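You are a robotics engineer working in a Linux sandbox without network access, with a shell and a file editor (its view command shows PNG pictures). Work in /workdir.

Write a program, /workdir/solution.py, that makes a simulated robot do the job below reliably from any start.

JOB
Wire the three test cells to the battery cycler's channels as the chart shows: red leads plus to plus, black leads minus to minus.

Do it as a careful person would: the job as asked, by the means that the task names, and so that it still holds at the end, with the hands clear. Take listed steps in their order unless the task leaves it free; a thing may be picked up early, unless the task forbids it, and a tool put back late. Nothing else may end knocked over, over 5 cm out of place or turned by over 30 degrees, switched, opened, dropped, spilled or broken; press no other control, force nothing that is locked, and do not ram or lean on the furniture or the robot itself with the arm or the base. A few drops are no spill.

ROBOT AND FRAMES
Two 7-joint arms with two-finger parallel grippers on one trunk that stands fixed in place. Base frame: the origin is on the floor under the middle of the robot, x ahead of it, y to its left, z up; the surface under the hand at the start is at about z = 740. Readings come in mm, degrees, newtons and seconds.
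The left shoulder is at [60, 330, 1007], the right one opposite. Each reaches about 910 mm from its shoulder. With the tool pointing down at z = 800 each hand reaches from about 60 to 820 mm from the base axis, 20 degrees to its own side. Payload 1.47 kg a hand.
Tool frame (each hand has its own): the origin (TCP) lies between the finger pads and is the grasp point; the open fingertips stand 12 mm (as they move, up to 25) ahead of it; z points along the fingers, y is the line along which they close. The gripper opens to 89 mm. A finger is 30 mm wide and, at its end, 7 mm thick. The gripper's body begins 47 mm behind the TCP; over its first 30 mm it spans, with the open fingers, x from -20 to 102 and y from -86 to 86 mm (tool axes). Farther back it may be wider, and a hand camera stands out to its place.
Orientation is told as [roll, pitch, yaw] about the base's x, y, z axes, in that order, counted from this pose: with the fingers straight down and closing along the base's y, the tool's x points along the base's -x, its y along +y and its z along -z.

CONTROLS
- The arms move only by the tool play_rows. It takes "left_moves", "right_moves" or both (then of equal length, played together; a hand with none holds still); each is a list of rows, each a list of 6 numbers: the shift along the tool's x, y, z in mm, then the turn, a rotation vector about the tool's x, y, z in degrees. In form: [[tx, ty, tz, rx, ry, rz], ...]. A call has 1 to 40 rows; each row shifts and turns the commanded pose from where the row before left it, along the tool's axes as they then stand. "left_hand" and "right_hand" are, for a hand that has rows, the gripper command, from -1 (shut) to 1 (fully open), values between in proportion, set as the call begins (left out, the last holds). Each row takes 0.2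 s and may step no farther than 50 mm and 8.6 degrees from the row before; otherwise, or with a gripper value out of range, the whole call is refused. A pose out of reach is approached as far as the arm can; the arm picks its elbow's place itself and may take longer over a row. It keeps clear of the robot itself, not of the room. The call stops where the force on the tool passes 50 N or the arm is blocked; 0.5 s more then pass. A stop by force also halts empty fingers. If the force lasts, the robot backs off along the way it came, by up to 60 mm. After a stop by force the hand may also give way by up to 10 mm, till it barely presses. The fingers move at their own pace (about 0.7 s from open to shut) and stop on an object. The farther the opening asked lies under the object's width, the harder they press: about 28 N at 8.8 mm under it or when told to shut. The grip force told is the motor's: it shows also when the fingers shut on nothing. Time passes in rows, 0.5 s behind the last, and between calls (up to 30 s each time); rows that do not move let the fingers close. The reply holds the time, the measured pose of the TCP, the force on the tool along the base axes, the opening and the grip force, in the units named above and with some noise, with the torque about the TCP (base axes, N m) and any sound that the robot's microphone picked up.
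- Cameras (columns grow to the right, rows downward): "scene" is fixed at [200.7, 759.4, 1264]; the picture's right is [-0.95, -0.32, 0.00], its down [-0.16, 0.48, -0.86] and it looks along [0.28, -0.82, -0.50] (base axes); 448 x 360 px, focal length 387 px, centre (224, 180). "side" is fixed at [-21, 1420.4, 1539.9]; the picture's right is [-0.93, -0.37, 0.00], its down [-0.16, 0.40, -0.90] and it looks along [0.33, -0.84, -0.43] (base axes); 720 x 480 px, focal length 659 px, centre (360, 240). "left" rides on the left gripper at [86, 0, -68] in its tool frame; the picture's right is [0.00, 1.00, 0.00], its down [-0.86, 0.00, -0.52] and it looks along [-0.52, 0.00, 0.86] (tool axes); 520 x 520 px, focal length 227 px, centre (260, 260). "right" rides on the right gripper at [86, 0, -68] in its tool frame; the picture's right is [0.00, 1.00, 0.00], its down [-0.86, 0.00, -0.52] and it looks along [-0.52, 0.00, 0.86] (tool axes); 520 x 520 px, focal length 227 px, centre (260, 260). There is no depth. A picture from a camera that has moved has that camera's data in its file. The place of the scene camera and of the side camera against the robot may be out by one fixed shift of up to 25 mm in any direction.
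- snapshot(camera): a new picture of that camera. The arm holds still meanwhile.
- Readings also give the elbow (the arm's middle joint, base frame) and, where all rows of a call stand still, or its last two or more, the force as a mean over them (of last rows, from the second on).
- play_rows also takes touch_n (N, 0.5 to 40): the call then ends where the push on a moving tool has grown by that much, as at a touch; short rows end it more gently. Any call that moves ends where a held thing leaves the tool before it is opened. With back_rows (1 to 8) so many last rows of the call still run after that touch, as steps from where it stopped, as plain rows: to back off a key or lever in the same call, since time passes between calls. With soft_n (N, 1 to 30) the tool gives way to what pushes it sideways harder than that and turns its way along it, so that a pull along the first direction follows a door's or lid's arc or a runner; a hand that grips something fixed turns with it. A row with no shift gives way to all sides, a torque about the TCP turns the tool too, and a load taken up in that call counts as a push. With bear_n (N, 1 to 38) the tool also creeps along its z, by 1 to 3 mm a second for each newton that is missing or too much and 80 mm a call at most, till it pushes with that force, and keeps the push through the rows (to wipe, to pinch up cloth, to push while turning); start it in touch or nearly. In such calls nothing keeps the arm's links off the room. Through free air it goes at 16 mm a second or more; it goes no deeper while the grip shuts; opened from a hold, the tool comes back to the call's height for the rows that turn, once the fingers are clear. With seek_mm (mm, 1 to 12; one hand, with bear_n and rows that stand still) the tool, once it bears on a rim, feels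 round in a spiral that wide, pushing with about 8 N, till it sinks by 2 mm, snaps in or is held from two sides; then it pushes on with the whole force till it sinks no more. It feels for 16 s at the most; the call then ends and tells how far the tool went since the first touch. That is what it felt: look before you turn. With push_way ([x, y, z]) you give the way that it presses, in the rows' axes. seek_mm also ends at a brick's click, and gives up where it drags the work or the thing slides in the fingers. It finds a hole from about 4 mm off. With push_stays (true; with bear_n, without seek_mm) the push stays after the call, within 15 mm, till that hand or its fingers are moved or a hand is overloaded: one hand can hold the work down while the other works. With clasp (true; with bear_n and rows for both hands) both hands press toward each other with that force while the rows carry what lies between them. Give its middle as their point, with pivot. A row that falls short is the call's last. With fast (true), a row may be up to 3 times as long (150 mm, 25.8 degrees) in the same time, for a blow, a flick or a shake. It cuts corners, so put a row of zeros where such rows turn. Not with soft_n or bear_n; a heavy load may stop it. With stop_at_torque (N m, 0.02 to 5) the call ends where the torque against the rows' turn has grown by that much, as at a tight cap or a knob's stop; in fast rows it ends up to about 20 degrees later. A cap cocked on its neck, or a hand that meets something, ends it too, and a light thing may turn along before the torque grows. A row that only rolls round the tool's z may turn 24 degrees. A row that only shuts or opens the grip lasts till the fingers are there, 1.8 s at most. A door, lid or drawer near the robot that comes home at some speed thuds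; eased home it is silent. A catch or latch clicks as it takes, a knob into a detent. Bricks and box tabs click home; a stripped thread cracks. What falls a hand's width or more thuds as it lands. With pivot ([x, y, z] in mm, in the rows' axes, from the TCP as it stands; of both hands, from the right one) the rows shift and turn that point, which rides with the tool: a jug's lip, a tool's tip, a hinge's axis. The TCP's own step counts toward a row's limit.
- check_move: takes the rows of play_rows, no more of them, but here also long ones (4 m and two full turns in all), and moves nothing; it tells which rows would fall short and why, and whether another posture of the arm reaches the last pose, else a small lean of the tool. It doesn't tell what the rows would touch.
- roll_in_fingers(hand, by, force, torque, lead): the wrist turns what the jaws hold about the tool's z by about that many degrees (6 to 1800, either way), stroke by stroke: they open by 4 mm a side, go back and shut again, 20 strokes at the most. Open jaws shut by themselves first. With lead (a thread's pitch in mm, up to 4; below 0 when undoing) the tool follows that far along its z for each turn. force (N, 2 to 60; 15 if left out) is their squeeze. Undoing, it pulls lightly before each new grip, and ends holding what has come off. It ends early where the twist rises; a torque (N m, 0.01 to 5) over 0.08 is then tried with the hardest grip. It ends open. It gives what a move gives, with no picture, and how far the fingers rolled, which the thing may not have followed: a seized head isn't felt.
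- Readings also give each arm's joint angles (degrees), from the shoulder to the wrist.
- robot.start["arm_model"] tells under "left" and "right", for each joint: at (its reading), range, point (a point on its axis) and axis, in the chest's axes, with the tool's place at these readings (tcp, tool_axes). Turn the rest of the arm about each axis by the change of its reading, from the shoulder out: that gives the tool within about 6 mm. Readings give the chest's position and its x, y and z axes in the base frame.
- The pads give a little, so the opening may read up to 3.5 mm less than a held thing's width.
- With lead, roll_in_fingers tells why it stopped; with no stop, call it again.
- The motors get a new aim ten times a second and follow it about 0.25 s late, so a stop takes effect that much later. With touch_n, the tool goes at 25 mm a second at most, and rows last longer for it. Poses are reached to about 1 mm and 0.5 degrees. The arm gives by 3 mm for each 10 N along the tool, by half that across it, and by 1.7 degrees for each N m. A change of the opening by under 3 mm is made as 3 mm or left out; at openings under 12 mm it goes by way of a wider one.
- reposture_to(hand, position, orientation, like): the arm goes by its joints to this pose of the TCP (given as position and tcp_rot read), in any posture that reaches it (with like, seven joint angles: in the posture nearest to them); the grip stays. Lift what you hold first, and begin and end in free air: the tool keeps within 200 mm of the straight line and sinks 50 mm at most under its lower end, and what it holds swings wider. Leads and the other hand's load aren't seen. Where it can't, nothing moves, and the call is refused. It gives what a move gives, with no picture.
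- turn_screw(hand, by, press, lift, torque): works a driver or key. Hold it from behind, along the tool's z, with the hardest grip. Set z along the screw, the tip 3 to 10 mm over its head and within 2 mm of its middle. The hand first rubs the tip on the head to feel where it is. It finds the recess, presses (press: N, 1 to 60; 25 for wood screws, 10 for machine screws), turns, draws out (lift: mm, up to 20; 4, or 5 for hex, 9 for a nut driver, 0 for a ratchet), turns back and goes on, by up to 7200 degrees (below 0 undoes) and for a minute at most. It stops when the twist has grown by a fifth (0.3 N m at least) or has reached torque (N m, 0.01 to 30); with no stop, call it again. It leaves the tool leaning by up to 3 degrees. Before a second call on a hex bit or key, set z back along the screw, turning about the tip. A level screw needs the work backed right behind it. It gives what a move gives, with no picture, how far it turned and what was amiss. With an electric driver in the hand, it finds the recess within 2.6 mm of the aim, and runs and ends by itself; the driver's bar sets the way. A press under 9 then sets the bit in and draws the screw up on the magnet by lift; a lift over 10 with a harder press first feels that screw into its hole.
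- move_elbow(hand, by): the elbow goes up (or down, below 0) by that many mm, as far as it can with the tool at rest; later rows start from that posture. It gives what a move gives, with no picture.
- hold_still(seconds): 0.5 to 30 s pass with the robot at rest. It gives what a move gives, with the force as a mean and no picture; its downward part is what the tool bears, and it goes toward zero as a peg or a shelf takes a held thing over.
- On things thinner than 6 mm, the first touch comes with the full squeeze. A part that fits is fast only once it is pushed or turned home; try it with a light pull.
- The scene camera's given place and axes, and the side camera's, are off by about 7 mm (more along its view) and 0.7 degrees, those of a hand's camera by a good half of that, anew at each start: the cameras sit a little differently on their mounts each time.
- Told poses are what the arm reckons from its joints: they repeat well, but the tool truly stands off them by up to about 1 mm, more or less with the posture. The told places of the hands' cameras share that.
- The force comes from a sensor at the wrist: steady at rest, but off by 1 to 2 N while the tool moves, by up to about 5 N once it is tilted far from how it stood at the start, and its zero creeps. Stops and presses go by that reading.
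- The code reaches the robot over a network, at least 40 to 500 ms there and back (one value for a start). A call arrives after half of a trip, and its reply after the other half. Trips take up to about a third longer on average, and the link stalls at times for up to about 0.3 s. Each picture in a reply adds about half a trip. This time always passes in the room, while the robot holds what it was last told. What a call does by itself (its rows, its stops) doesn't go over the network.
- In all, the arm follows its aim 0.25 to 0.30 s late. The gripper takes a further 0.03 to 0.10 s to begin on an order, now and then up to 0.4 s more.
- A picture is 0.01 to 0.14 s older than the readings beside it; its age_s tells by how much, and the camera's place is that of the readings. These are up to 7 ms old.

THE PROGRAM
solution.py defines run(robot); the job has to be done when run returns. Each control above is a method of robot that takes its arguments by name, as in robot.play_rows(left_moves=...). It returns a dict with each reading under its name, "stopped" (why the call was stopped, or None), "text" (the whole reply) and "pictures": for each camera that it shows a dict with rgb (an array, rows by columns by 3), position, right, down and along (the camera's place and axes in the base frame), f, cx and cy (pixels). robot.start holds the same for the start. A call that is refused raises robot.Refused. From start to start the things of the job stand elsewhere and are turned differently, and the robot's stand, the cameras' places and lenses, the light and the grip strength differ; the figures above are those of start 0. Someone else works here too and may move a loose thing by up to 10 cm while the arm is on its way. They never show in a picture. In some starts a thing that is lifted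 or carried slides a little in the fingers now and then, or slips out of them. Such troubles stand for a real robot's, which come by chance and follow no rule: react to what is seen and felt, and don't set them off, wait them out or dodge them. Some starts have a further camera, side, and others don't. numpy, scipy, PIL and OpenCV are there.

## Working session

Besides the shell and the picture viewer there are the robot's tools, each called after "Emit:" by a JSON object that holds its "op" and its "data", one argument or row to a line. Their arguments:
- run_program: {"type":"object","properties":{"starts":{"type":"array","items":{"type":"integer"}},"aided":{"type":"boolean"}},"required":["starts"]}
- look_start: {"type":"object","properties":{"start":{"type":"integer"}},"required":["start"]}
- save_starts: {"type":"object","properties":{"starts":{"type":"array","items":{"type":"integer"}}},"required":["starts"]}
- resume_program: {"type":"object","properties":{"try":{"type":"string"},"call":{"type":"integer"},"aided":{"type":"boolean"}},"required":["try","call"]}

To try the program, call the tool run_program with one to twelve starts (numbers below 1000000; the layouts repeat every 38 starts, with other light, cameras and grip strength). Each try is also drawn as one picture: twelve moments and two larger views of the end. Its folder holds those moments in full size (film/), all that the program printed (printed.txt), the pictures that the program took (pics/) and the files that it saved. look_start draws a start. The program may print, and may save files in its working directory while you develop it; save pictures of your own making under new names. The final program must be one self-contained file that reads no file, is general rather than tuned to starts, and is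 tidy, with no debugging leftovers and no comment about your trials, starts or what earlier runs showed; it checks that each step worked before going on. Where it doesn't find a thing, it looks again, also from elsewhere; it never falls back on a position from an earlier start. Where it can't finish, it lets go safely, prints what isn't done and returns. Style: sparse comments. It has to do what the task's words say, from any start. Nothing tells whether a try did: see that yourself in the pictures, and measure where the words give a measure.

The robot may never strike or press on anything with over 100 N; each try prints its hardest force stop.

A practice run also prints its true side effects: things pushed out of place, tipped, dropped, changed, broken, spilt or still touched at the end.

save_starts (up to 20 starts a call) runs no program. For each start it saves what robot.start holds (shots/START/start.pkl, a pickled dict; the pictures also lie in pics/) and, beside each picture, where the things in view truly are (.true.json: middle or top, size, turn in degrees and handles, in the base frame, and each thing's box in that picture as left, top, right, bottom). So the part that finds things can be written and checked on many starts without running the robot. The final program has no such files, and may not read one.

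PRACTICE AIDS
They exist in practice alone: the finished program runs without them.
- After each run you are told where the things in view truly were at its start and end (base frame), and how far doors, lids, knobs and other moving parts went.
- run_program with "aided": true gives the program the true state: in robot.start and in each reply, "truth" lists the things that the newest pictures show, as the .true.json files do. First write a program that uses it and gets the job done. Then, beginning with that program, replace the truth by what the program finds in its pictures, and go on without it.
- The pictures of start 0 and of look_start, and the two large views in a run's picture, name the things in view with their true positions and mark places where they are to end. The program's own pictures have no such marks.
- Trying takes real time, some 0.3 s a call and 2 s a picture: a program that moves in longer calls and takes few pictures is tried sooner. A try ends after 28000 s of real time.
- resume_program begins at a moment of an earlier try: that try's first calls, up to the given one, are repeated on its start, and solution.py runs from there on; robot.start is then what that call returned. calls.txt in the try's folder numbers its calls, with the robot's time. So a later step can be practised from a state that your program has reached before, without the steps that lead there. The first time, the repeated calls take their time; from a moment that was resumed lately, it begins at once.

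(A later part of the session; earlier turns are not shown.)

```bash
cd /workdir; cat dev/p5_job.py
```

```text
# ---------------------------------------------------------------- the job

class Job:
    def __init__(self, robot):
        self.arms = [Arm(robot, "left"), Arm(robot, "right")]
        self.panels, self.leads, self.wiring = None, [], []
        self.filled = []  # the sockets with plugs in them, the latest first
        self.expected, self.sightings, self.shown = {}, [], []
        self.resting_pose = None

    @property
    def sockets(self):
        return [socket for lead in self.leads for socket in lead.sockets]

    @property
    def loose(self):
        return [plug for lead in self.leads for plug in lead.loose]

    def use(self, arm):
        if arm is not self.arm:
            self.arm.go_home()
            self.arm = arm
        return arm

    def arm_for(self, place):
        """The arm in use if it reaches this far, else the nearer one."""
        return self.arm if self.arm.stretch(place) < ARM_REACH else min(self.arms, key=lambda arm: arm.stretch(place))

    # ------------------------------------------------------------ looking

    def find_boxes(self):
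        for place, pitch in (([380, 0, 1040], -15), ([330, 40, 1060], -22), ([400, -40, 1090], -15), ([330, 0, 980], -25)):
            self.arm.travel(place, [0, pitch, 0])
            if panels := find_panels(self.arm.look()):
                return panels
        raise Trouble("the cycler and the two cell holders weren't found")

    def calibrate_camera(self):
        arm = self.arm
        panels = [self.panels[1 - arm.sign], self.panels[1]]
        middle = (panels[0].pose[:3] + panels[1].pose[:3]) / 2
        poses = [((-110, 0, 90), (0, -30, 0)), ((-90, 60, 70), (0, -10, -25)), ((-90, -60, 70), (0, -10, 25)),
                 ((-70, 0, 75), (20, 0, 0)), ((-70, 0, 75), (-20, 0, 0))]
        arm.travel([380, 0, 1040], [0, -15, 0])
        views = [arm.look()]
        for shift in (0, -25):
            for offset, angles in poses:
                arm.travel(middle + offset + [shift, shift * arm.sign, 0], angles)
                views.append(arm.look())
            if calibrate(arm.camera, views, panels) < 0.5:
                return
        raise Trouble(f"the sockets couldn't be measured with the {arm.side} camera")

    def read_wiring(self):
        arm, cycler = self.arm, self.panels[1]
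        arm.rise(1000)
        for ahead, left, z in ((60, 0, 1020), (40, 70, 1020), (40, -70, 1020), (20, 0, 960), (90, 0, 1050)):
            arm.travel([cycler.pose[0] + ahead, cycler.pose[1] + left, z], [0, -50, 0])
            rows = read_chart(arm.look(), cycler)
            if len(rows) == len(dict(rows)) == len({channel for _, channel in rows}) == 3:
                return rows
        raise Trouble("the chart couldn't be read")

    def lookouts(self, backs):
        """Places over the table from which to look for plugs, at these distances before the boxes."""
        cycler = self.panels[1]
        for back, arm, aside in itertools.product(backs, self.arms, (60, 210, 360, 510)):
            face = np.interp(aside, [100, 260], [cycler.pose[0], self.panels[1 - arm.sign].pose[0]])
            yield arm, np.array([face - back, cycler.pose[1] + arm.sign * aside, LOOKOUT_Z])

    def look_down(self, arm, place, yaw=0.0):
        self.use(arm)
        inward = heading(yaw_of([450, 200 * arm.sign, 0] - place))
        for turn, shift in ((0, 0), (20, 0), (40, 30), (40, 70)):
            if arm.travel(place + shift * inward, down(yaw + arm.sign * turn), OPENING):
                break
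        return TableMap(arm.look(), self.panels, self.filled)

    def survey(self):
        for arm in self.arms:
            arm.go_home()
            arm.room = max(arm.room, table_end(arm.look(), arm.sign))
        note('room', *[arm.room for arm in self.arms]) #DBG
        self.panels = self.find_boxes()
        seen = []
        for arm in self.arms:
            self.use(arm)
            self.calibrate_camera()
            self.wiring = self.wiring or self.read_wiring()
            places = [place for taker, place in self.lookouts([85]) if taker is arm]
            seen += [plug for place in places for plug in self.look_down(arm, place).plugs()]
        for back in (45.0, 170.0, 250.0, None):
            sure = [plug for plug in seen if plug.score > 0.7]
            plugs = {colour: distinct(plug for plug in sure if plug.colour == colour)[:6] for colour in (RED, BLACK)}
            if all(len(found) == 6 for found in plugs.values()):
                break
            if back is None:
                raise Trouble("not all of the six leads were found")
            seen += [plug for lookout in self.lookouts([back]) for plug in self.look_down(*lookout).plugs()]
        for pole, (colour, sign) in enumerate(((RED, "+"), (BLACK, "-"))):
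            links = []
            for cell, channel in self.wiring:
                holder, place = divmod(CELLS.index(cell), 2)
                links.append([Socket(self.panels[2 * holder], 2 * place + pole, f"cell {cell} {sign}"),
                              Socket(self.panels[1], 2 * CHANNELS.index(channel) + pole, f"CH {channel} {sign}")])
            links.sort(key=lambda link: link[0].point()[1] + link[1].point()[1])
            self.leads += [Lead(pair, link) for pair, link in zip(pair_up(plugs[colour]), links)]
        for plug in self.loose:
            self.expect(plug, 15)

    def expect(self, plug, slack):
        """Notes that a plug should lie within about `slack` of its place, and that other plugs may have stirred."""
        self.expected.update({other: (other.centre, other.yaw, 15) for other in self.shown})
        self.expected[plug] = (plug.centre, plug.yaw, slack)
        self.sightings, self.shown = [], []

    def track(self, table):
        """Matches the loose plugs with all that has shown since anything was moved; returns those in this map."""
        def oddness(plug, sighting):
            centre, _, slack = self.expected[plug]
            return 1.5 * np.log1p((gap(centre, sighting.centre) / slack) ** 2) + 2 * np.log(slack)

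        def familiar(sighting):
            kin = (plug for plug in self.loose if plug.colour == sighting.colour)
            return any(gap(plug.centre, sighting.centre) < plug.leeway for plug in kin)

        found = [new for new in table.plugs() if new.score > 0.5 or familiar(new)]
        self.sightings = found + [old for old in self.sightings
                                  if not table.shows(old) and all(gap(old.centre, new.centre) > 12 for new in found)]
        matches = {}
        for colour in (RED, BLACK):
            known, seen = ([plug for plug in plugs if plug.colour == colour] for plugs in (self.loose, self.sightings))
            costs = np.reshape([oddness(*pair) for pair in itertools.product(known, seen)], (len(known), len(seen)))
            matches.update({known[i]: seen[j] for i, j in zip(*linear_sum_assignment(costs))
                            if seen[j].score > 0.6 or gap(self.expected[known[i]][0], seen[j].centre) < 120})
        for plug in self.loose:
            if plug in matches and gap(plug.centre, matches[plug].centre) > 20: note('moved', plug.colour, plug.centre, matches[plug].centre, matches[plug].yaw, matches[plug].score * 100) #DBG
            plug.centre, plug.yaw = (matches[plug].centre, matches[plug].yaw) if plug in matches else self.expected[plug][:2]
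        self.shown = list(matches)
        return [plug for plug in matches if matches[plug] in found]

    def missing(self, plug):
        """The plug until it has shown; then, if it has strayed, those near it that it might be mistaken for."""
        if plug not in self.shown:
            return [plug]
        strayed = gap(plug.centre, self.expected[plug][0]) > 25
        return [other for other in self.loose if strayed and other not in self.shown and other.lead is not plug.lead
                and other.colour == plug.colour and gap(other.centre, plug.centre) < 200]

    def hover(self, plug, ahead=40.0, left=0.0):
        arm = self.arm_for(plug.point(ahead / 2))
        yaw = arm.sign * np.clip(arm.sign * plug.yaw, -15, 40)
        place = plug.centre + ahead * heading(yaw) + left * heading(yaw + 90)
        return self.look_down(arm, at_height(place, HOVER_Z), yaw)

    def search(self, plug):
        """Maps from round where the plug was last seen, then from ever farther off."""
        for aside in ((20, 70), (20, -70), (-50, 0), (85, 0)):
            yield self.hover(plug, *aside)
        for arm, place in sorted(self.lookouts([50, 160, 270]), key=lambda lookout: gap(lookout[1], plug.centre)):
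            yield self.look_down(arm, place)

    def locate(self, plug):
        """A map from over the plug, wherever it has got to."""
        searches = {other: self.search(other) for other in self.loose}
        for attempt in range(4):
            aimed, above = plug.centre, self.hover(plug)
            table, here = above, self.track(above)
            while (missing := self.missing(plug)) and (further := next(searches[missing[0]], None)):
                table, here = further, self.track(further)
            if plug not in self.shown:
                break
            if gap(plug.centre, aimed) < 30 and (plug in here or attempt > 0):
                return table if plug in here else above
        plug.leeway += 60
        raise Lost(f"a {plug.colour} plug wasn't found")

    def find_boxes_again(self):
        """Measures the boxes anew; one counts as moved only if its sockets look more as they should at the new place."""
        def agreement(panel):
            return len(refit(panel, view, range(panel.count))) - sum(looks_empty(view, panel, index) for index in filled)

        try:
            rivals = self.find_boxes()
        except Trouble:
            rivals = self.panels
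        for panel, rival in zip(self.panels, rivals):
            before = panel.pose.copy(); note('AGAIN', rival.pose - panel.pose) #DBG
            moved = gap(rival.pose, panel.pose) > 12 or abs(rival.yaw - panel.yaw) > 5
            view = self.face_view(rival if moved else panel)
            filled = [socket.index for socket in self.filled if socket.panel is panel]
            panel.pose = max([panel, rival] if moved else [panel], key=agreement).pose
            note('REFIT', panel.pose - before) #DBG

    def face_view(self, panel):
        place = at_height(panel.point(0, 0, 60), LOOKOUT_Z)
        self.use(self.arm_for(place)).travel(place, down(panel.yaw))
        return self.arm.look()

    # ------------------------------------------------------------ picking up

    def hand_fits(self, place, yaw):
        """Whether the finger links and the camera stay off the boxes with the fingers on the table here."""
        outline = np.linspace(HAND_OUTLINE, np.roll(HAND_OUTLINE, 1, 0), 7)
        points = place + outline @ [heading(yaw), heading(yaw + 90)]
        return not any(panel.covers(points, 2.0).any() for panel in self.panels)

    def way_down(self, arm, hold):
        return [(at_height(hold.place, z), down(arm.wrist_yaw(hold.yaw))) for z in (HOVER_Z, GRASP_Z)]

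    def way_in(self, pose, socket):
        """The poses by which a plug that is held at this pose goes into a socket."""
        stops = [at_height(socket.point(out), z) for out, z in ((55, CARRY_Z), (55, SOCKET_Z + 20), (12, SOCKET_Z + 20))]
        return [(at_height(pose[0], CARRY_Z), pose[1])] + [(stop, down(socket.panel.yaw)) for stop in stops]

    def take(self, hold):
        """Lowers the open fingers and shuts them; returns the pin's tip in the tool frame, or None without a clean hold."""
        arm, angles = self.arm, down(self.arm.wrist_yaw(hold.yaw))
        self.expect(hold.plug, 20)
        arm.move(at_height(hold.place, CARRY_Z - 20), angles, via=[at_height(hold.place, HOVER_Z)], width=hold.opening)
        arm.relax()
        arm.lower(at_height(hold.place, GRASP_Z - (1 if hold.arc else 0)), angles)
        say(arm, 'down') #DBG
        # Fingertips that have come down on a cord still reach a barrel, but not another cord.
        if arm.position[2] > GRASP_Z + (1.8 if hold.arc else 3.5):
            return None
        self.resting_pose = (at_height(arm.aim, GRASP_Z), angles)
        arm.grip(0)
        say(arm, 'held') #DBG
        if not 1.5 < arm.width < BARREL_WIDTH + 1.5:
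            return None
        return np.array([-PIN_TIP - (hold.plug.centre - arm.position) @ heading(hold.yaw), 0.0, arm.position[2] - PLUG_Z])

    def holds_barrel(self):
        return abs(self.arm.width - BARREL_WIDTH) < 1.0

    def draw_cost(self, table, taker, hold, goal, turn, after):
        grip, shares = after.point(-GRIP_BACK), np.linspace(0.2, 1, 5)
        way = hold.place + shares[:, None] * (goal - hold.place)
        if not all(self.hand_fits(place, hold.yaw + share * turn) for place, share in zip(way, shares)):
            return np.inf
        # A bent cord springs back, so each further try draws farther and leaves more room.
        tries = min(len(hold.plug.tried), 4)
        cost = abs(gap(goal, hold.place) - 25 * tries) / 4 + table.overlap(way, hold.yaw, (-16, 16, 17)).mean() / 4
        crowding = sum(table.overlap(grip, after.yaw, area, unseen=1.0) for area in ((-16, 16, 19), PIN_LANE))
        cost += crowding / (4 if hold.arc else 1)
        cost += table.overlap(grip, after.yaw, (-30, 50, 32 + 10 * tries)) / 6 + abs(after.yaw) / 2
        cost += 200 * (not self.hand_fits(after.point(30), after.yaw))
        cost += 10 * max(taker.stretch(grip) - ARM_REACH + 25, 0)
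        for socket in hold.plug.lead.sockets:
            cost += 3 * max(gap(goal, socket.point(44)) + hold.arc - CORD_LENGTH + 20, 0) * bool(socket.plug)
        face = min(panel.pose[0] for panel in self.panels)
        return cost + 3 * max(face - 240 - grip[0], face - 330 - goal[0], 0)

    def plan_draw(self, plug, table, taker):
        """The best (hold, goal, turn, plug afterwards) to draw a plug to a clear place where `taker` can pick it up."""
        arm, plans = self.arm, []
        spots = [(plug.point(ahead), plug.yaw, 0.0) for ahead in (-GRIP_BACK, -11, 6, 16, 24, -17, -24)]
        spots += [(point, yaw, BOOT_END + TRACE_STEP * i) for i, (point, yaw) in enumerate(table.cord(plug), 1)][2:-3:2]
        holds = [Hold(plug, place, along, skew, arc) for place, along, arc in spots for skew in (0, 20, -20, 40, -40, 180)]
        costs = {hold: hold.drawback + hold.blockage(table) for hold in holds if self.hand_fits(hold.place, hold.yaw)}
        for hold in sorted(costs, key=costs.get):
            if plans and costs[hold] > min(cost for cost, *_ in plans) + 10:
                break
            if any(hold.place is other.place for _, other, *_ in plans) or arm.foresee(*self.way_down(arm, hold)) is None:
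                continue
            draws = [(costs[hold] + self.draw_cost(table, taker, hold, *draw), hold, *draw) for draw in hold.draws()]
            plans += sorted(draws, key=lambda plan: plan[0])[:12:3]
        for cost, hold, goal, turn, after in sorted(plans, key=lambda plan: plan[0]):
            way = self.way_down(arm, hold)
            if cost < np.inf and arm.reaches(*way, (at_height(goal, GRASP_Z), way[-1][1] + down(turn))):
                note('SHIFT', plug.colour, plug.centre, plug.yaw, 'hold', hold.place, hold.yaw, hold.opening, hold.arc, float(hold.blockage(table)), 'goal', goal, turn, float(cost), 'after', after.centre); keep(table, plug, hold, goal, after) #DBG
                return hold, goal, turn, after
        raise Trapped(f"a {plug.colour} plug can't be reached")

    def draw(self, hold, goal, turn, after):
        """Draws what the fingers hold over the table; returns whether it got to the goal."""
        arm, plug = self.arm, hold.plug
        arm.move(at_height(arm.aim, GRASP_Z + 7), touch_n=GUARD)
        arrived = arm.move(at_height(goal, arm.aim[2]), down(arm.wrist_yaw(hold.yaw) + turn), touch_n=GUARD)
        say(arm, 'drawn') #DBG
        if not arrived:
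            slack = min(gap(arm.aim, hold.place), 25.0)
            arm.move(arm.aim + slack * heading(yaw_of(hold.place - arm.aim)), touch_n=GUARD)
        share = gap(arm.aim, hold.place) / gap(goal, hold.place)
        plug.centre, plug.yaw = plug.centre + share * (after.centre - plug.centre), after.yaw
        self.expect(plug, 60 if hold.arc else 25)
        self.resting_pose = (at_height(arm.aim, GRASP_Z), arm.aim_angles)
        return arrived

    def let_go(self):
        """Sets down whatever the hand holds, opens it and lifts it clear."""
        arm = self.arm
        if self.resting_pose and arm.width > 1.5:
            position, angles = self.resting_pose
            if gap(arm.aim, position) > 5:
                arm.move(at_height(arm.aim, np.clip(CARRY_Z, arm.aim[2], arm.aim[2] + 45)), touch_n=GUARD)
                arm.move(at_height(position, arm.aim[2]), angles, touch_n=2 * GUARD)
            arm.lower(at_height(arm.aim, position[2] + 0.5))
        arm.grip(max(OPENING + 2, arm.width))
        if self.resting_pose:
            arm.move(at_height(arm.aim, HOVER_Z), touch_n=GUARD)
            say(arm, 'risen') #DBG
        else:
            arm.rise(HOVER_Z)
        self.resting_pose = None
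        arm.grip(FULLY_OPEN)  # sheds any cord that hangs on a pad
        arm.rise(HOVER_Z)

    def takers(self, plug, socket):
        """The arms that reach a socket, the one that is handier for this plug first."""
        def effort(arm):
            return max(arm.stretch([socket.point(20), plug.centre])) + 4 * max(-arm.sign * plug.yaw - 20, 0)

        arms = [arm for arm in self.arms if arm.foresee(*self.way_in(arm.home, socket), from_home=True) is not None]
        if not arms:
            raise Trouble(f"{socket.name} is out of reach")
        return sorted(arms, key=effort)

    def square_hold(self, plug, socket, table):
        """A hold from which the plug can go straight to its socket, with the arm for it in use, or None."""
        holds = [Hold(plug, plug.point(-back), plug.yaw, skew) for back in (GRIP_BACK, 11) for skew in (0, 15, -15)]
        in_lane = table.overlap(holds[0].place, plug.yaw, PIN_LANE)
        note('at', plug.colour, plug.centre, plug.yaw, 'blocked', float(holds[0].blockage(table)), float(in_lane)) #DBG
        for arm, hold in itertools.product(self.takers(plug, socket), holds):
            way = self.way_down(arm, hold)
            way += self.way_in(way[-1], socket)
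            if hold.blockage(table) + in_lane < 10 and self.hand_fits(hold.place, hold.yaw):
                if arm.foresee(*way) is not None and self.use(arm).reaches(*way):
                    return hold
        return None

    def pick_up(self, plug, socket):
        """Takes the plug by its barrel, clear of other cords; returns its pin's tip in the tool frame."""
        others, tugs = [other for other in self.loose if other is not plug], 0
        for attempt in range(7):
            taker = self.takers(plug, socket)[0]
            self.use(taker if taker.stretch(plug.centre) < ARM_REACH else self.arm_for(plug.centre))
            table = self.locate(plug)
            table.mark_clutter(plug, others)
            # A plug that keeps missing may lie tilted by its cord, so it is first laid down somewhere else.
            lies_well = attempt > 0 or socket.failures < 2
            if lies_well and (hold := self.square_hold(plug, socket, table)):
                tip = self.take(hold)
                if tip is not None and self.holds_barrel():
                    return tip
                say(self.arm, 'BAD GRIP') #DBG
            else:
                point, yaw = (table.cord(plug) or [(plug.point(-80), plug.yaw)])[-1]
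                table.extend(self.hover(Plug(plug.colour, point, yaw), ahead=20))
                table.mark_clutter(plug, others)
                hold, *draw = self.plan_draw(plug, table, taker)
                tip = self.take(hold)
                drawn = tip is not None and self.draw(hold, *draw)
                tugs += tip is not None and not drawn
                if drawn and lies_well and hold.suits_plugging() and self.holds_barrel():
                    if self.arm.reaches(*self.way_in(self.resting_pose, socket)):
                        return tip
            plug.tried.append(hold.place)
            self.let_go()
            if tugs == 2:  # more might work another plug loose
                break
        raise Trapped(f"a {plug.colour} plug couldn't be got clear of the cords")

    # ------------------------------------------------------------ plugging in

    def carry(self, plug, position, angles=None, via=()):
        arm = self.arm
        arrived = arm.move(position, angles, via, touch_n=GUARD)
        if not arrived: say(arm, 'carry stop') #DBG
        if abs(arm.width - BARREL_WIDTH) > 1.5 or "left the" in (arm.reply["stopped"] or ""):
            if arm.width < 1.5:
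                plug.centre, plug.yaw = at_height(arm.position, PLUG_Z), wrap(arm.angles[2])
                self.expect(plug, 60)
            raise Trouble(f"a {plug.colour} plug slipped")
        if not arrived:
            raise Trouble(f"a {plug.colour} lead caught on something")

    def line_up(self, plug, socket, tip):
        """Carries the plug before its socket and measures that anew."""
        arm, panel, way = self.arm, socket.panel, heading(socket.panel.yaw)
        mouth, square = socket.entry(tip)
        self.carry(plug, at_height(arm.aim, CARRY_Z))
        self.carry(plug, mouth - 8 * way, square, via=[at_height(mouth - 18 * way, CARRY_Z), mouth - 16 * way])
        bore = find_bore(arm.look(), panel, socket.index)
        if bore is None:
            raise Trouble(f"{socket.name} didn't show ahead of the pin")
        note('bore', bore - socket.point(), 'tip', tip) #DBG
        panel.pose[:3] += at_height(bore - socket.point(), 0.0)
        arm.relax()

    def push_home(self, mouth, way):
        """Pushes the plug on till it has snapped in and bears firmly; returns whether it did."""
        arm = self.arm
        snapped = "snap" in arm.reply["text"]
        for depth in (24, 27, 30, 33):
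            free = arm.move(mouth + depth * way, step=3.0, touch_n=24.0)
            snapped |= "snap" in arm.reply["text"]
            push = -arm.read("contact_force") @ way
            say(arm, 'push %d %.1f' % (depth, (arm.position - mouth) @ way)) #DBG
            if not free or push > (10 if snapped else 26):
                break
        arm.move(arm.position, arm.angles)
        return snapped

    def plug_in(self, plug, socket, tip):
        arm, way = self.arm, heading(socket.panel.yaw)
        self.line_up(plug, socket, tip)
        # A plug that has slid in the fingers needs a new grip, so the later aims are tried only after that.
        for aim in AIMS if socket.failures else AIMS[:2]:
            mouth, angles = socket.entry(tip, *aim)
            arm.move(mouth - 5.5 * way, angles, step=3.0)
            arm.move(mouth + 9 * way, step=3.0, touch_n=11.0)
            say(arm, 'in %.1f' % ((arm.position - mouth) @ way)) #DBG
            if entered := (arm.position - mouth) @ way > 4.5:
                break
            arm.move(mouth - 8 * way, angles, step=3.0)
            arm.relax()
        home = entered and self.push_home(mouth, way)
        if entered and not home:
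            # A plug that sits askew in the fingers jams. Let loose, it lines up with the socket.
            depth, (mouth, square) = (arm.position - mouth) @ way, socket.entry(tip)
            arm.grip(OPENING)
            arm.move(mouth + depth * way, square, step=3.0)
            arm.grip(0)
            say(arm, 'in REGRIP') #DBG
            home = self.holds_barrel() and self.push_home(mouth, way)
        if not home:
            arm.move(mouth - 14 * way, step=3.0)
            arm.look() #DBG
            raise Trouble(f"a plug didn't go home in {socket.name}")
        plug.origin, self.resting_pose, socket.plug = (arm, self.resting_pose), None, plug
        self.filled.insert(0, socket)
        self.let_go()

    def vacate(self, socket, slack):
        self.expect(socket.plug, slack)
        self.filled.remove(socket)
        socket.plug = None

    def make_way(self, trapped):
        """Undoes a late step near a trapped plug: that step's plug is laid back, which also unwinds its cord from others."""
        def doubt(socket):
            nearest = min(gap(end.point(40), trapped.centre) for end in socket.plug.lead.sockets)
            return nearest + 40 * self.filled.index(socket)

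        socket = min(self.filled, key=doubt)
        (arm, resting_pose), way = socket.plug.origin, heading(socket.panel.yaw)
        note('unplug', socket.name) #DBG
        grip = at_height(socket.point(20), SOCKET_Z + GRASP_Z - PLUG_Z)
        if self.use(arm).travel(at_height(grip, HOVER_Z), down(socket.panel.yaw), OPENING + 2):
            arm.lower(grip)
            say(arm, 'unplug down') #DBG
            arm.grip(0)
            say(arm, 'unplug held') #DBG
            if self.holds_barrel() and arm.position[2] < grip[2] + 3:
                arm.move(arm.position - 32 * way, arm.angles, step=3.0, touch_n=30.0)
                say(arm, 'unplug pulled') #DBG
                if self.holds_barrel() and (grip - arm.position) @ way > 25:
                    self.resting_pose = resting_pose
                    self.vacate(socket, 25)
        self.let_go()

    def wire(self):
        while step := next_step(self.leads):
            plug, socket = step
            while not socket.plug:
                note('=====', plug.colour, plug.centre, '->', socket.name, self.arm.reply['time_s']) #DBG
                try:
                    self.plug_in(plug, socket, self.pick_up(plug, socket))
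                except Trouble as trouble:
                    print(f"Trouble with {socket.name}: {trouble}.")
                    note('TROUBLE', trouble) #DBG
                    self.let_go()
                    self.find_boxes_again()
                    if isinstance(trouble, Trapped) and self.filled:
                        self.make_way(plug)
                    socket.failures += 3 if isinstance(trouble, Lost) else 1
                    if isinstance(trouble, Lost) or socket.failures % 3 == 0:
                        break
            for other_end in plug.lead.loose if socket.plug else ():
                self.expect(other_end, 40)
                with contextlib.suppress(Lost):
                    self.locate(other_end)

    def emptied(self):
        """The sockets that were filled, but look empty."""
        panels = sorted(self.panels, key=lambda panel: self.arm.stretch(panel.pose[:3]))
        views = {panel: self.face_view(panel) for panel in panels}
        return [socket for socket in self.filled if looks_empty(views[socket.panel], socket.panel, socket.index)]

    def inspect(self):
        """Looks at every socket again; returns whether all that were filled still are."""
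        if emptied := self.emptied():
            self.find_boxes_again()
            emptied = self.emptied()
        for socket in emptied:
            print(f"The plug has come out of {socket.name}.")
            socket.plug.centre = at_height(socket.point(60), PLUG_Z)
            self.vacate(socket, 80)
        return not emptied


def run(robot):
    job = Job(robot)
    try:
        job.survey()
        note(job.wiring, *[p.pose for p in job.panels], *[a.camera.correction for a in job.arms]) #DBG
        for _ in range(3):
            job.wire()
            if job.inspect():
                break
        undone = [socket.name for socket in job.sockets if not socket.plug]
        print(f"Not done: no plug in {', '.join(undone)}." if undone else "All three cells are wired.")
    except (Trouble, robot.Refused) as trouble:
        print(f"Not done: {trouble}.")
        job.let_go()
    finally: dump([p.pose for p in job.panels or []]) #DBG
    job.find_boxes_again() #DBG
    final(job) #DBG
    job.arm.go_home()
```

```bash
cd /workdir; cat dev/p3_motion.py dev/p4_plan.py dev/dbg.py
```

```text
# ---------------------------------------------------------------- arms

class Trouble(Exception):
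    """A step didn't work."""


class Lost(Trouble):
    """A plug wasn't found anywhere."""


class Trapped(Trouble):
    """A plug lies where the fingers can't get at it, and can't be drawn out."""


def at_height(place, z):
    return np.array([place[0], place[1], z])


def down(yaw):
    return np.array([0.0, 0.0, yaw])


class Linkage:
    """An arm's joints, to foresee the postures that rows lead to: the arm follows them with the least joint motion."""

    def __init__(self, model, chest):
        self.model = {name: np.array(value, float) for name, value in model.items()}
        self.points, self.tcp = self.model["point"] + chest, self.model["tcp"] + chest

    def pose(self, joints):
        """The tool's place and axes, their Jacobian (per m), and the forearm's end at the elbow."""
        turn, shift, axes, points = np.eye(3), np.zeros(3), [], []
        for axis, point, angle in zip(self.model["axis"], self.points, np.radians(joints - self.model["at"])):
            axes.append(turn @ axis)
            points.append(turn @ point + shift)
            turn = turn @ cv2.Rodrigues(axis * angle)[0]
            shift = points[-1] - turn @ point
        tcp = turn @ self.tcp + shift
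        jacobian = np.hstack([np.cross(axes, tcp - points) / 1000, axes]).T
        return tcp, turn @ self.model["tool_axes"].T, jacobian, points[4] + axes[4] * ((points[3] - points[4]) @ axes[4])

    def follow(self, joints, poses):
        """The joints after going straight through these (position, angles), and the elbow's way; None if it falls short."""
        low, high = self.model["range"].T
        elbows = []
        for start, end in zip(poses, poses[1:]):
            start, end = np.concatenate(start), np.concatenate(end)
            for goal in np.linspace(start, end, int(np.abs((end - start) / [25, 25, 25, 6, 6, 6]).max()) + 2):
                goal_axes = tool_axes(*goal[3:])
                for _ in range(8):
                    tcp, axes, jacobian, elbow = self.pose(joints)
                    miss = np.r_[(goal[:3] - tcp) / 1000, cv2.Rodrigues(goal_axes @ axes.T)[0].ravel()]
                    if np.abs(miss).max() < 0.002:
                        break
                    for _ in range(2):
                        step = np.degrees(jacobian.T @ np.linalg.solve(jacobian @ jacobian.T + 1e-5 * np.eye(6), miss))
                        jacobian = jacobian * ~((joints <= low) & (step < 0) | (joints >= high) & (step > 0))
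                    joints = np.clip(joints + step.clip(-15, 15), low, high)
                else:
                    return None
                elbows.append(elbow)
        return joints, np.array(elbows)


class Arm:
    """One arm. Rows add to the commanded pose, so that pose is kept as `aim` and `aim_angles`."""

    def __init__(self, robot, side):
        self.robot, self.side, self.reply = robot, side, robot.start
        self.sign = 1 if side == "left" else -1
        self.linkage = Linkage(robot.start["arm_model"][side], robot.start["chest position"])
        self.home = (HOME_PLACE * [1, self.sign, 1], down(self.sign * HOME_YAW))
        self.room = HOME_PLACE[1] + 130.0
        self.camera = None
        self.aim, self.aim_angles = self.read("position"), self.read("tcp_rot")

    def read(self, name):
        return np.array(self.reply[f"{self.side}_{name}"], float)

    @property
    def position(self):
        return self.read("position")

    @property
    def angles(self):
        return self.aim_angles + wrap(self.read("tcp_rot") - self.aim_angles)

    @property
    def axes(self):
        return tool_axes(*self.angles)

    @property
    def width(self):
        return float(self.read("width"))

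    def stretch(self, places):
        return np.linalg.norm((np.asarray(places) - self.linkage.points[0])[..., :2], axis=-1)

    def wrist_yaw(self, yaw):
        """The same yaw, counted the way this wrist can turn to it."""
        return self.sign * ((self.sign * yaw + 90.0) % 360.0 - 90.0)

    @staticmethod
    def rows(start, start_angles, position, angles, step, turn_step):
        way, turn = position - start, angles - start_angles
        count = int(max(np.linalg.norm(way) / step, np.abs(turn).sum() / turn_step)) + 1
        axes = [tool_axes(*start_angles + turn * i / count) for i in range(count + 1)]
        return [[*(now.T @ way / count).tolist(), *Rotation.from_matrix(now.T @ then).as_rotvec(degrees=True).tolist()]
                for now, then in zip(axes, axes[1:])]

    def move(self, position, angles=None, via=(), step=40.0, width=None, **options):
        """Goes to a pose in straight legs, turning on the first; returns whether it got there without a stop."""
        angles = self.aim_angles if angles is None else np.array(angles, float)
        poses = [(self.aim, self.aim_angles)] + [(np.array(place, float), angles) for place in (*via, position)]
        rows = [row for start, end in zip(poses, poses[1:]) for row in self.rows(*start, *end, step, 7.5)]
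        if width is not None:
            options[f"{self.side}_hand"] = float(np.clip(2 * width / FULLY_OPEN - 1, -1, 1))
        for first in range(0, len(rows), 40):
            self.reply = self.robot.play_rows(**{f"{self.side}_moves": rows[first:first + 40]}, **options)
            watch(self) #DBG
            if self.reply["stopped"] or "out of reach" in self.reply["text"]:
                self.aim_angles = (self.aim_angles + angles) / 2
                self.relax()
                return False
        self.aim, self.aim_angles = poses[-1]
        return True

    def relax(self):
        """Counts the next move from the measured pose."""
        self.aim, self.aim_angles = self.position, self.angles

    def foresee(self, *poses, from_home=False):
        """The joints after these (position, angles), or None if the arm would fall short or leave its room at the side."""
        joints, start = (HOME_JOINTS, self.home) if from_home else (self.read("joint angles"), (self.aim, self.aim_angles))
        if all(self.sign * position[1] + 110 < self.room for position, _ in poses):
            way = self.linkage.follow(joints, [start, *poses])
            if way and (self.sign * way[1][:, 1]).max() + 15 < self.room:
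                return way[0]
        return None

    def reaches(self, *poses):
        if self.foresee(*poses) is None:
            return False
        poses = [(self.aim, self.aim_angles), *poses]
        rows = [row for start, end in zip(poses, poses[1:]) for row in self.rows(*start, *end, 1000.0, 90.0)]
        return "fall short" not in self.robot.check_move(**{f"{self.side}_moves": rows})["text"]

    def go_home(self):
        """Goes to the resting pose and posture, which undoes any winding of the joints."""
        self.rise(LOOKOUT_Z)
        if np.abs(self.read("joint angles") - HOME_JOINTS).max() < 5:
            return
        for _ in range(2):
            try:
                self.reply = self.robot.reposture_to(hand=self.side, position=self.home[0].tolist(),
                                                     orientation=self.home[1].tolist(), like=HOME_JOINTS.tolist())
                self.aim_angles = self.home[1]
                self.relax()
                say(self, 'home') #DBG
                return
            except self.robot.Refused:
                note('REFUSED home') #DBG
                self.move(*self.home)

    def travel(self, position, angles, width=FULLY_OPEN):
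        """Takes the empty hand to a pose, by way of home unless the direct way ends in much the same posture."""
        self.rise(HOVER_Z)
        goal = (np.array(position, float), np.array(angles, float))
        direct, usual = self.foresee(goal), self.foresee(goal, from_home=True)
        if direct is None and usual is None:
            note('NO WAY', *goal) #DBG
            return False
        if usual is not None and (direct is None or np.abs(direct - usual).max() > 20):
            self.go_home()
        return self.move(*goal, width=width)

    def grip(self, width):
        self.move(self.aim, width=width)

    def rise(self, z):
        if self.aim[2] < z - 5:
            self.move(at_height(self.aim, z))

    def lower(self, position, angles=None):
        """Goes down to a place or till it touches something, the last of the way slowly."""
        if self.aim[2] > position[2] + 6:
            self.move(position + 5 * UP, angles, touch_n=4.0)
        self.move(position, angles, step=1.5, touch_n=4.0)

    def look(self):
        self.reply = self.robot.hold_still(seconds=0.5)
        picture = self.robot.snapshot(camera=self.side)["pictures"][self.side]
        self.camera = self.camera or Camera(picture, self.position, self.axes)
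        return View(picture["rgb"], self.camera, self.position, self.axes)


# ---------------------------------------------------------------- leads and their order

class Socket:
    def __init__(self, panel, index, name):
        self.panel, self.index, self.name = panel, index, name
        self.plug, self.failures = None, 0

    def point(self, out=0.0):
        return self.panel.point(self.panel.offset(self.index), 0.0, out)

    def entry(self, tip, dip=0.0, left=0.0, up=0.0):
        """The tool's pose as the pin enters; `tip` is where that would be in the tool frame if the plug didn't dip."""
        angles = np.array([0.0, -dip, self.panel.yaw])
        bore = at_height(self.point() + left * heading(self.panel.yaw + 90), SOCKET_Z + AIM_HIGH + up)
        return bore - tool_axes(*angles) @ (tip + [0.0, 0.0, PIN_LENGTH * np.sin(np.radians(dip))]), angles


class Lead:
    """Two plugs on one cord, and the two sockets that they are to join."""

    def __init__(self, plugs, sockets):
        self.plugs = sorted(plugs, key=lambda plug: plug.centre[1])
        self.sockets = sorted(sockets, key=lambda socket: socket.point()[1])
        self.bend = np.mean([plug.point(-CORD_LENGTH / 2) for plug in plugs], 0)
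        for plug in plugs:
            plug.lead = self

    @property
    def loose(self):
        return [plug for plug in self.plugs if all(socket.plug is not plug for socket in self.sockets)]

    def cord_after(self, socket, other_end):
        """Roughly how the cord will run once one plug is in this socket; other_end is a plug or a socket."""
        near = socket.point([44, 95])
        far = other_end.point([95, 44] if isinstance(other_end, Socket) else [-78, -BOOT_END])
        bends = np.linspace((near[1] + far[0]) / 2, self.bend, 20)
        lengths = np.linalg.norm(bends - near[1], axis=1) + np.linalg.norm(bends - far[0], axis=1)
        corners = [*near, bends[np.abs(lengths + 102 - CORD_LENGTH).argmin()], *far]
        return np.concatenate([np.linspace(a, b, 12) for a, b in zip(corners, corners[1:])])[:, :2]

    def step_costs(self, plug, socket, second, plugs):
        """The effort of putting the first or second end in, and the risk to each of these plugs if it lies loose then."""
        i, j = self.plugs.index(plug), self.sockets.index(socket)
        other, crossed = self.plugs[1 - i], i != j
        centres = np.array([each.centre[:2] for each in plugs])
        cord = self.cord_after(socket, self.sockets[1 - j] if second else other)
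        gaps = np.linalg.norm(centres[:, None] - cord, axis=2)
        gaps[plugs.index(other), len(cord) // 2:] = np.inf
        risks, effort = 1 / (1 + (gaps.min(1) / 28) ** 4), gap(socket.point(17), plug.centre) / 600
        if second:
            # A cord that is pulled nearly straight sweeps the table, the more so with a loop from crossed ends.
            right, left = (each.point(60)[1] for each in self.sockets)
            between = (np.minimum(centres[:, 1] - right, left - centres[:, 1]) / 30 + 0.5).clip(0, 1)
            risks += between * 2 * ((left - right) / CORD_LENGTH) ** 2 * (1 + crossed)
        else:
            effort += max(gap(socket.point(17), other.centre) - 150, 0) / 60 + 0.3 * crossed
        return effort, dict(zip(plugs, risks))


def pair_up(plugs):
    """Splits plugs of one colour into the pairs that lie closest side by side."""
    def cost(order):
        return sum(np.linalg.norm(a.point([0, -60]) - b.point([0, -60])) for a, b in zip(order[::2], order[1::2]))

    best = min(itertools.permutations(plugs), key=cost)
    return sorted(zip(best[::2], best[1::2]), key=lambda pair: pair[0].centre[1] + pair[1].centre[1])


def next_step(leads):
    """The (plug, socket) to join next, so that as few cords as possible come to lie over loose plugs or sweep them along."""
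    plugs = [plug for lead in leads for plug in lead.plugs]
    steps = [(plug, socket, (other, opposite), second, *lead.step_costs(plug, socket, second, plugs))
             for lead in leads for plug, other in itertools.permutations(lead.plugs)
             for socket, opposite in itertools.permutations(lead.sockets) for second in (False, True)]
    done = frozenset((socket.plug, socket) for lead in leads for socket in lead.sockets if socket.plug)
    beam, choice = {done: (0.0, None)}, None
    while beam:
        choice, following = min(beam.values(), key=lambda entry: entry[0])[1], {}
        for state, (cost, first) in beam.items():
            used = {thing for pair in state for thing in pair}
            for plug, socket, mate, second, effort, risks in steps:
                if plug in used or socket in used or socket.failures >= MAX_FAILURES or (mate in state) != second:
                    continue
                total = cost + effort + sum(risk for other, risk in risks.items() if other not in used and other is not plug)
                total += 0.0 if first else 5.0 * (socket.failures // 3)
                if total < following.get(state | {(plug, socket)}, (np.inf,))[0]:
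                    following[state | {(plug, socket)}] = (total, first or (plug, socket))
        beam = dict(sorted(following.items(), key=lambda item: item[1][0])[:400])
    return choice

# ---- development hooks
import pickle as _pk, sys as _sys
np.set_printoptions(precision=1, suppress=True, linewidth=200)
LOG, SCENES, TEXT = [], [], []
_look = Arm.look
def _look2(self, *a, **k):
    v = _look(self, *a, **k)
    tag = _sys._getframe(1).f_code.co_name
    if tag == 'look_down': tag = _sys._getframe(2).f_code.co_name
    LOG.append(dict(side=self.side, rgb=v.rgb.astype(np.uint8), position=v.position, axes=v.axes, width=self.width, cam=self.camera.__dict__, t=self.reply['time_s'], truth=self.reply.get('truth'), tag=tag))
    note('[pic %d %s %s t=%.0f]' % (len(LOG) - 1, self.side, tag, self.reply['time_s']))
    return v
Arm.look = _look2
def note(*a):
    TEXT.append(' '.join(str(np.round(x, 1)) if isinstance(x, (float, np.ndarray)) else str(x) for x in a))
def say(a, tag=''):
    r = a.reply; h = a.side
    note(tag, r['time_s'], h[0], r[h + '_position'], r[h + '_tcp_rot'], 'F', r[h + '_contact_force'], 'M', r[h + '_moment'], 'w', r[h + '_width'], r[h + '_gripper_force'], *[l[:150] for l in r['text'].split('\n') if not l.startswith(('left_', 'right_', 'chest', 'time_s')) and 'allow a turn' not in l])
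def scene(robot):
    SCENES.append(robot.snapshot(camera='scene')['pictures']['scene']['rgb'])
def dump(extra=None):
    _pk.dump((LOG, extra), open('log.pkl', 'wb'))
    _pk.dump(SCENES, open('scenes.pkl', 'wb'))
    open('notes.txt', 'w').write('\n'.join(TEXT) + '\n')
def keep(table, plug, hold, goal, after):
    rgb = np.nan_to_num(table.view.sample(table.points))
    far = table.seen & ((rgb.sum(-1) == 0) | (table.view.project(table.points)[..., 1] >= FINGERTIP_ROW))
    rgb[far] = (130 - 110 * table.solid[far, None]) * [1, 1.1, 1.2] + table.maps[RED][far, None] * [200, 0, 0]
    rgb[..., 1] += 60 * table.clutter
    rgb = np.ascontiguousarray(rgb.clip(0, 255).astype(np.uint8))
    h = Plug(RED, hold.place, hold.yaw); w = hold.opening / 2 + 7
    table.draw(rgb, h.point(np.array([-15, 15, 15, -15, -15]), np.array([w, w, -w, -w, w])), 1, (255, 255, 0))
    table.draw(rgb, [hold.place, goal], 1, (255, 255, 0))
    table.draw(rgb, after.point([-17, 35]), 2, (0, 255, 255))
    c = table.cord(plug)
    if c: table.draw(rgb, [plug.point(20)] + [p for p, _ in c], 1, (255, 255, 255))
    i, j = (plug.centre[:2] - table.corner).astype(int)
    im = np.pad(rgb, ((300, 300), (300, 300), (0, 0)))[i + 70:i + 380, j + 170:j + 430][::-1, ::-1].copy()
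    cv2.putText(im, str(len(LOG) - 1), (2, 14), 0, .5, (255, 255, 0), 1)
    SCENES.append(im)
def final(job):
    dump([p.pose for p in job.panels])
    print('shifts', sum(t.startswith('SHIFT') for t in TEXT), 'alarms', sum(t.startswith(('ALARM', 'NO WAY', 'REFUSED')) for t in TEXT), 'bad', sum(t.startswith('BAD') for t in TEXT), 'pics', len(LOG), 'margin', round(MARGIN[0]))
MARGIN = [999.0]
def watch(a):
    t = a.reply['text']
    m = a.room - a.sign * a.linkage.pose(a.read('joint angles'))[3][1]
    if a.room > HOME_PLACE[1] + 131: MARGIN[0] = min(MARGIN[0], m)
    if 'leant' in t or 'out of reach' in t or 'blocked' in t:
        say(a, 'ALARM ' + str(a.read('joint angles').round()))
```

```bash
cd /workdir; cat dev/p1_vision.py
```

```text
"""Wires the test cells to the cycler's channels as the chart shows.

Lengths are in mm, angles in degrees, forces in N; places are in the base frame.
"""
import contextlib
import itertools

import cv2
import numpy as np
from scipy import ndimage
from scipy.optimize import least_squares, linear_sum_assignment
from scipy.spatial.transform import Rotation

UP = np.array([0.0, 0.0, 1.0])
TABLE_Z = 740.0
SOCKET_Z = 790.0
SOCKET_PITCH = 38.0
BOX_WIDTHS = {4: 186.0, 8: 324.0}  # by the number of sockets
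DISC_RADIUS = 9.4
RING_RADIUS = 2.85
PLUG_Z = TABLE_Z + 6.5
FINGERTIP_ROW = 288
CHART_LEAN = np.radians(30.0)
RED, BLACK = "red", "black"

BARREL_WIDTH = 12.7
PIN_TIP = 35.0
PIN_LENGTH = 19.0
CORD_LENGTH = 450.0
GRIP_BACK = 4.0
BOOT_END = 27.0
TRACE_STEP = 5.0
PIN_LANE = (18, 42, 9)

HAND_OUTLINE = np.array([[22, 68], [22, -68], [-15, -68], [-90, -20], [-90, 20], [-15, 68]])  # ahead, left
GRASP_Z = TABLE_Z + 26.2
CARRY_Z = TABLE_Z + 110.0
HOVER_Z = TABLE_Z + 140.0
LOOKOUT_Z = TABLE_Z + 190.0
ARM_REACH = 700.0
OPENING = 20.0
FULLY_OPEN = 89.0
GUARD = 6.0
AIM_HIGH = 0.7
# Aims at a socket, as (dip, left, up). A plug whose cord holds its tail up dips till its pin rests on the table.
AIMS = ((0, 0, 0), (8, 0, 0), (0, 0, -1.8), (14, 0, 0), (0, 1.5, 0), (0, -1.5, 0))
MAX_FAILURES = 9

# The left arm's resting pose; the right arm's is its mirror image, with the same joint angles.
HOME_PLACE, HOME_YAW = np.array([540.0, 400.0, 960.0]), 40.0
HOME_JOINTS = np.array([-86.0, 27.0, 88.0, 114.0, -29.0, 68.0, -127.0])


def heading(yaw):
    return np.array([np.cos(np.radians(yaw)), np.sin(np.radians(yaw)), 0.0])


def yaw_of(vector):
    return float(np.degrees(np.arctan2(vector[1], vector[0])))


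def wrap(angle):
    return (angle + 180.0) % 360.0 - 180.0


def tool_axes(roll=0.0, pitch=0.0, yaw=0.0):
    return Rotation.from_euler("xyz", [roll, pitch, yaw], degrees=True).as_matrix() @ np.diag([-1.0, 1.0, -1.0])


def turned(rotation_vector):
    return Rotation.from_rotvec(rotation_vector, degrees=True).as_matrix()


def redness(rgb):
    return (rgb[..., 0] - rgb[..., 1:].max(-1)) / (rgb.max(-1) + 10.0)


def warmth(rgb):
    return np.log((rgb[..., 0] + 5.0) / (rgb[..., 2] + 5.0))


class Camera:
    """Where a hand's camera sits in the tool frame: as told, plus a measured correction."""

    def __init__(self, picture, position, axes):
        self.offset = axes.T @ (picture["position"] - position)
        told = axes.T @ np.column_stack([picture["right"], picture["down"], picture["along"]])
        self.axes = Rotation.from_matrix(told).as_matrix()
        self.f = picture["f"]
        self.centre = np.array([picture["cx"], picture["cy"]]) - 0.5
        self.correction = np.zeros(6)

    def mount(self):
        return self.offset + self.axes @ self.correction[:3], self.axes @ turned(self.correction[3:])


class View:
    """A hand camera's picture, with the tool's pose when it was taken."""

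    def __init__(self, rgb, camera, position, axes):
        self.rgb = np.asarray(rgb, np.float32)
        self.camera, self.position, self.axes = camera, position, axes

    def eye(self):
        offset, axes = self.camera.mount()
        return self.position + self.axes @ offset, self.axes @ axes

    def project(self, points):
        origin, axes = self.eye()
        local = (np.asarray(points) - origin) @ axes
        return self.camera.f * local[..., :2] / np.maximum(local[..., 2:], 1e-3) + self.camera.centre

    def sample(self, points, image=None, outside=np.nan):
        image = self.rgb if image is None else image
        uv = np.clip(self.project(points), -9.0, 9999.0).astype(np.float32)
        flat = uv.reshape(-1, 2)
        padded = np.pad(flat, ((0, -len(flat) % 1024), (0, 0))).reshape(-1, 1024, 2)
        values = cv2.remap(image, padded, None, cv2.INTER_LINEAR, borderValue=(outside,) * 4)
        return values.reshape(-1, *image.shape[2:])[:len(flat)].reshape(uv.shape[:-1] + image.shape[2:])


# ---------------------------------------------------------------- sockets

class Panel:
    """A box's row of sockets: plus, minus, plus, ... from the left; yaw points into the box."""

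    def __init__(self, count, pose):
        self.count, self.pose = count, np.array(pose, float)

    @property
    def yaw(self):
        return self.pose[3]

    def point(self, right, up=0.0, out=0.0):
        right, up, out = (np.asarray(a, float)[..., None] for a in (right, up, out))
        return self.pose[:3] + right * heading(self.yaw - 90) + up * UP - out * heading(self.yaw)

    def offset(self, index):
        return (index - (self.count - 1) / 2) * SOCKET_PITCH

    def socket(self, index):
        return self.point(self.offset(index))

    def covers(self, points, margin=0.0):
        """Whether places lie within the box, or behind it."""
        offsets = points - self.pose[:3]
        beside = np.abs(offsets @ heading(self.yaw + 90)) - BOX_WIDTHS[self.count] / 2
        return (offsets @ heading(self.yaw) > -margin) & (beside < margin)


def disc_scores(view, centres, yaw):
    """How much each place looks like the middle of a red, and of a black, disc on a light face."""
    turn = np.radians([0, 50, 130, 180, 225, 270, 315])
    ring = np.cos(turn)[:, None] * heading(yaw - 90) + np.sin(turn)[:, None] * UP
    inner = view.sample(centres[..., None, :] + 0.65 * DISC_RADIUS * ring)
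    outer = view.sample(centres[..., None, :] + 1.4 * DISC_RADIUS * ring)
    contrast = (outer[..., 1] - inner[..., 1]) / (outer[..., 1].mean(-1, keepdims=True) + 10.0)
    score = np.nan_to_num((contrast.mean(-1) + contrast.min(-1)) / 2).clip(0)
    red = np.nan_to_num(redness(inner).mean(-1) / 0.3).clip(0, 1)
    return score * red, score * (1 - red)


def find_panels(view):
    """The left holder, the cycler and the right holder, or None unless all three show."""
    step, corner = 2.0, np.array([400.0, -650.0])
    xs, ys = np.meshgrid(np.arange(corner[0], 850, step), np.arange(corner[1], 650, step), indexing="ij")
    maps = disc_scores(view, np.dstack([xs, ys, np.full_like(xs, SOCKET_Z)]), 0.0)
    maps = [ndimage.grey_dilation(m, size=3) for m in maps]
    peaks = np.argwhere((maps[0] == ndimage.maximum_filter(maps[0], 9)) & (maps[0] > 0.15))
    seeds = peaks[np.argsort(-maps[0][tuple(peaks.T)])[:400]] * step + corner
    panels = []
    for count in (8, 4, 4):
        best = (0.0, None)
        for yaw, scale, first in itertools.product(range(-36, 37, 2), (0.96, 0.98, 1.0, 1.02, 1.04), (0, 2)):
            along = (np.arange(count) - first) * SOCKET_PITCH * scale
            places = seeds[:, None] + along[:, None] * heading(yaw - 90)[:2]
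            cells = ((places - corner) / step).T
            score = np.mean([ndimage.map_coordinates(maps[i % 2], cells[:, i], order=1) for i in range(count)], 0)
            if len(score) and score.max() > best[0]:
                best = (score.max(), [*places[score.argmax()].mean(0), SOCKET_Z, yaw])
        if best[0] < 0.25:
            return None
        panels.append(Panel(count, best[1]))
        across = (np.dstack([xs, ys]) - panels[-1].pose[:2]) @ heading(panels[-1].yaw - 90)[:2]
        for m in maps:
            m[np.abs(across) < (count + 1) * SOCKET_PITCH / 2] = 0
    panels.sort(key=lambda p: -p.pose[1])
    return panels if panels[1].count == 8 else None


def measure_socket(view, panel, index, reach):
    """The pixel of a socket's middle, from its disc's rim, or None if too little of it shows."""
    centre = np.array([panel.offset(index), 0.0])
    sight = view.eye()[0] - panel.socket(index)
    distance = np.linalg.norm(sight)
    if distance > 480 or -sight @ heading(panel.yaw) < 0.35 * distance:
        return None
    if reach > 2:
        right, up = np.meshgrid(*[np.arange(-reach, reach + 0.1, 1.0)] * 2)
        score = disc_scores(view, panel.point(centre[0] + right, up), panel.yaw)[index % 2]
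        score = cv2.GaussianBlur(score, (0, 0), 1.5)
        if score.max() < 0.2:
            return None
        centre += [right.flat[score.argmax()], up.flat[score.argmax()]]
    turn = np.linspace(0, 2 * np.pi, 48, endpoint=False)
    rays = np.column_stack([np.cos(turn), np.sin(turn)])
    radii = DISC_RADIUS + np.arange(-3.5, 3.51, 0.25)
    for _ in range(3):
        spots = centre + rays[:, None] * radii[:, None]
        colours = view.sample(panel.point(spots[..., 0], spots[..., 1]))
        green = colours[..., 1]
        inner, outer = green[:, :5].mean(1), green[:, -5:].mean(1)
        light = np.percentile(np.nan_to_num(outer), 75)
        good = (outer > 0.8 * light) & (inner < 0.7 * outer)
        good &= (redness(colours[:, :5]).mean(1) > 0.2) == (index % 2 == 0)
        if good.sum() < 28:
            return None
        share = (outer[good, None] - green[good]) / (outer - inner)[good, None]
        rim = radii[0] - 0.125 + 0.25 * share.sum(1) - DISC_RADIUS
        design = np.column_stack([rays[good], np.ones(good.sum())])
        keep = np.ones(len(rim), bool)
        for limit in (1.5, 0.8, 0.5):
            fit = np.linalg.lstsq(design[keep], rim[keep], rcond=None)[0]
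            keep = np.abs(rim - design @ fit) < limit
            if keep.sum() < 26:
                return None
        centre = centre + fit[:2]
    if abs(fit[2]) > 1.2:
        return None
    return view.project(panel.point(*centre))


def socket_sightings(views, panels, reach):
    sightings = []
    for view, panel in itertools.product(views, panels):
        found = {i: measure_socket(view, panel, i, reach) for i in range(panel.count)}
        found = {i: uv for i, uv in found.items() if uv is not None}
        if found:
            sightings.append((view, panel, np.array(list(found)), np.array(list(found.values()))))
    return sightings


def calibrate(camera, views, panels):
    """Fits the camera's mount and the panels to the sockets seen; returns the median miss in pixels."""
    prior = np.concatenate([np.zeros(6)] + [p.pose for p in panels])
    spread = np.array([5, 5, 10, 0.5, 0.5, 0.5] + [30, 30, 0.5, 10] * len(panels))

    def misses(x):
        camera.correction = x[:6].copy()
        for k, panel in enumerate(panels):
            panel.pose = x[6 + 4 * k:10 + 4 * k].copy()
        pixels = [(view.project(panel.socket(i)) - uv).ravel() for view, panel, i, uv in sightings]
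        return np.concatenate(pixels + [0.15 * (x - prior) / spread])

    x = prior.copy()
    x[:6] = camera.correction
    for reach in (16, 8, 0):
        sightings = socket_sightings(views, panels, reach)
        if sum(len(s[2]) for s in sightings) < 12:
            return np.inf
        x = least_squares(misses, x, loss="soft_l1", f_scale=0.3, x_scale=spread).x
        left = misses(x)[:-len(x)]
    return float(np.median(np.abs(left)))


def refit(panel, view, indices):
    """Corrects a panel's place from these of its sockets; returns the ones that showed."""
    prior = panel.pose.copy()

    def misses(x):
        panel.pose = prior + [x[0], x[1], 0.0, x[2]]
        pixels = view.project(panel.socket(np.array(list(found)))) - list(found.values())
        return np.r_[pixels.ravel(), 0.3 * x / [10.0, 10.0, 1.0]]

    for reach in (12, 0):
        found = {i: measure_socket(view, panel, i, reach) for i in indices}
        found = {i: uv for i, uv in found.items() if uv is not None}
        if not found or np.abs(misses(least_squares(misses, np.zeros(3), loss="soft_l1", f_scale=0.5).x)).max() > 2:
            panel.pose = prior
            return []
    return list(found)


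def find_bore(view, panel, index):
    """Where a socket is, from a close view of its metal ring, or None unless that shows near its place."""
    turn = np.radians(np.arange(0, 360, 22.5))
    rays = np.cos(turn)[:, None] * heading(panel.yaw - 90) + np.sin(turn)[:, None] * UP
    right, out = np.meshgrid(*[np.arange(-8, 8.1, 0.2)] * 2)
    centres = panel.point(panel.offset(index) + right, 0.0, out)
    hole, ring, disc = (view.sample(centres[..., None, :] + (RING_RADIUS + more) * rays, outside=0)
                        for more in (-1.4, 0, 1.5))
    score = np.log((ring[..., 1] + 5) / (np.maximum(hole, disc)[..., 1] + 5)).clip(-0.2, 0.5).mean(-1)
    best = score > score.max() - 0.03
    if score.max() > 0.22 and (redness(disc[best]).mean() > 0.2) == (index % 2 == 0):
        return centres[best].mean(0)
    return None


def looks_empty(view, panel, index):
    """Whether the light face shows where the barrel of a plug in this socket would hide it."""
    middle, beside = (view.sample(panel.point(panel.offset(index) + np.c_[aside], 0.0, np.arange(8, 13)))[..., 1]
                      for aside in (np.arange(-5, 6), [-14, 14]))
    return np.percentile(middle, 35) > 0.76 * np.percentile(beside, 75)


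def table_end(view, sign):
    """How far to the left (sign 1) or right (-1) the table top shows; a wall may stand just beyond."""
    xs, ys = np.meshgrid(np.arange(300, 800, 5.0), np.arange(250, 1000, 5.0))
    points = np.dstack([xs, sign * ys, np.full_like(xs, TABLE_Z)])
    tint = warmth(view.sample(points))
    below = np.linalg.norm((points - view.eye()[0])[..., :2], axis=-1) < 90
    bare = np.abs(tint - np.nanmedian(tint[below])) < 0.12
    return ys[bare.sum(1) >= 12, 0].max(initial=0.0)
```

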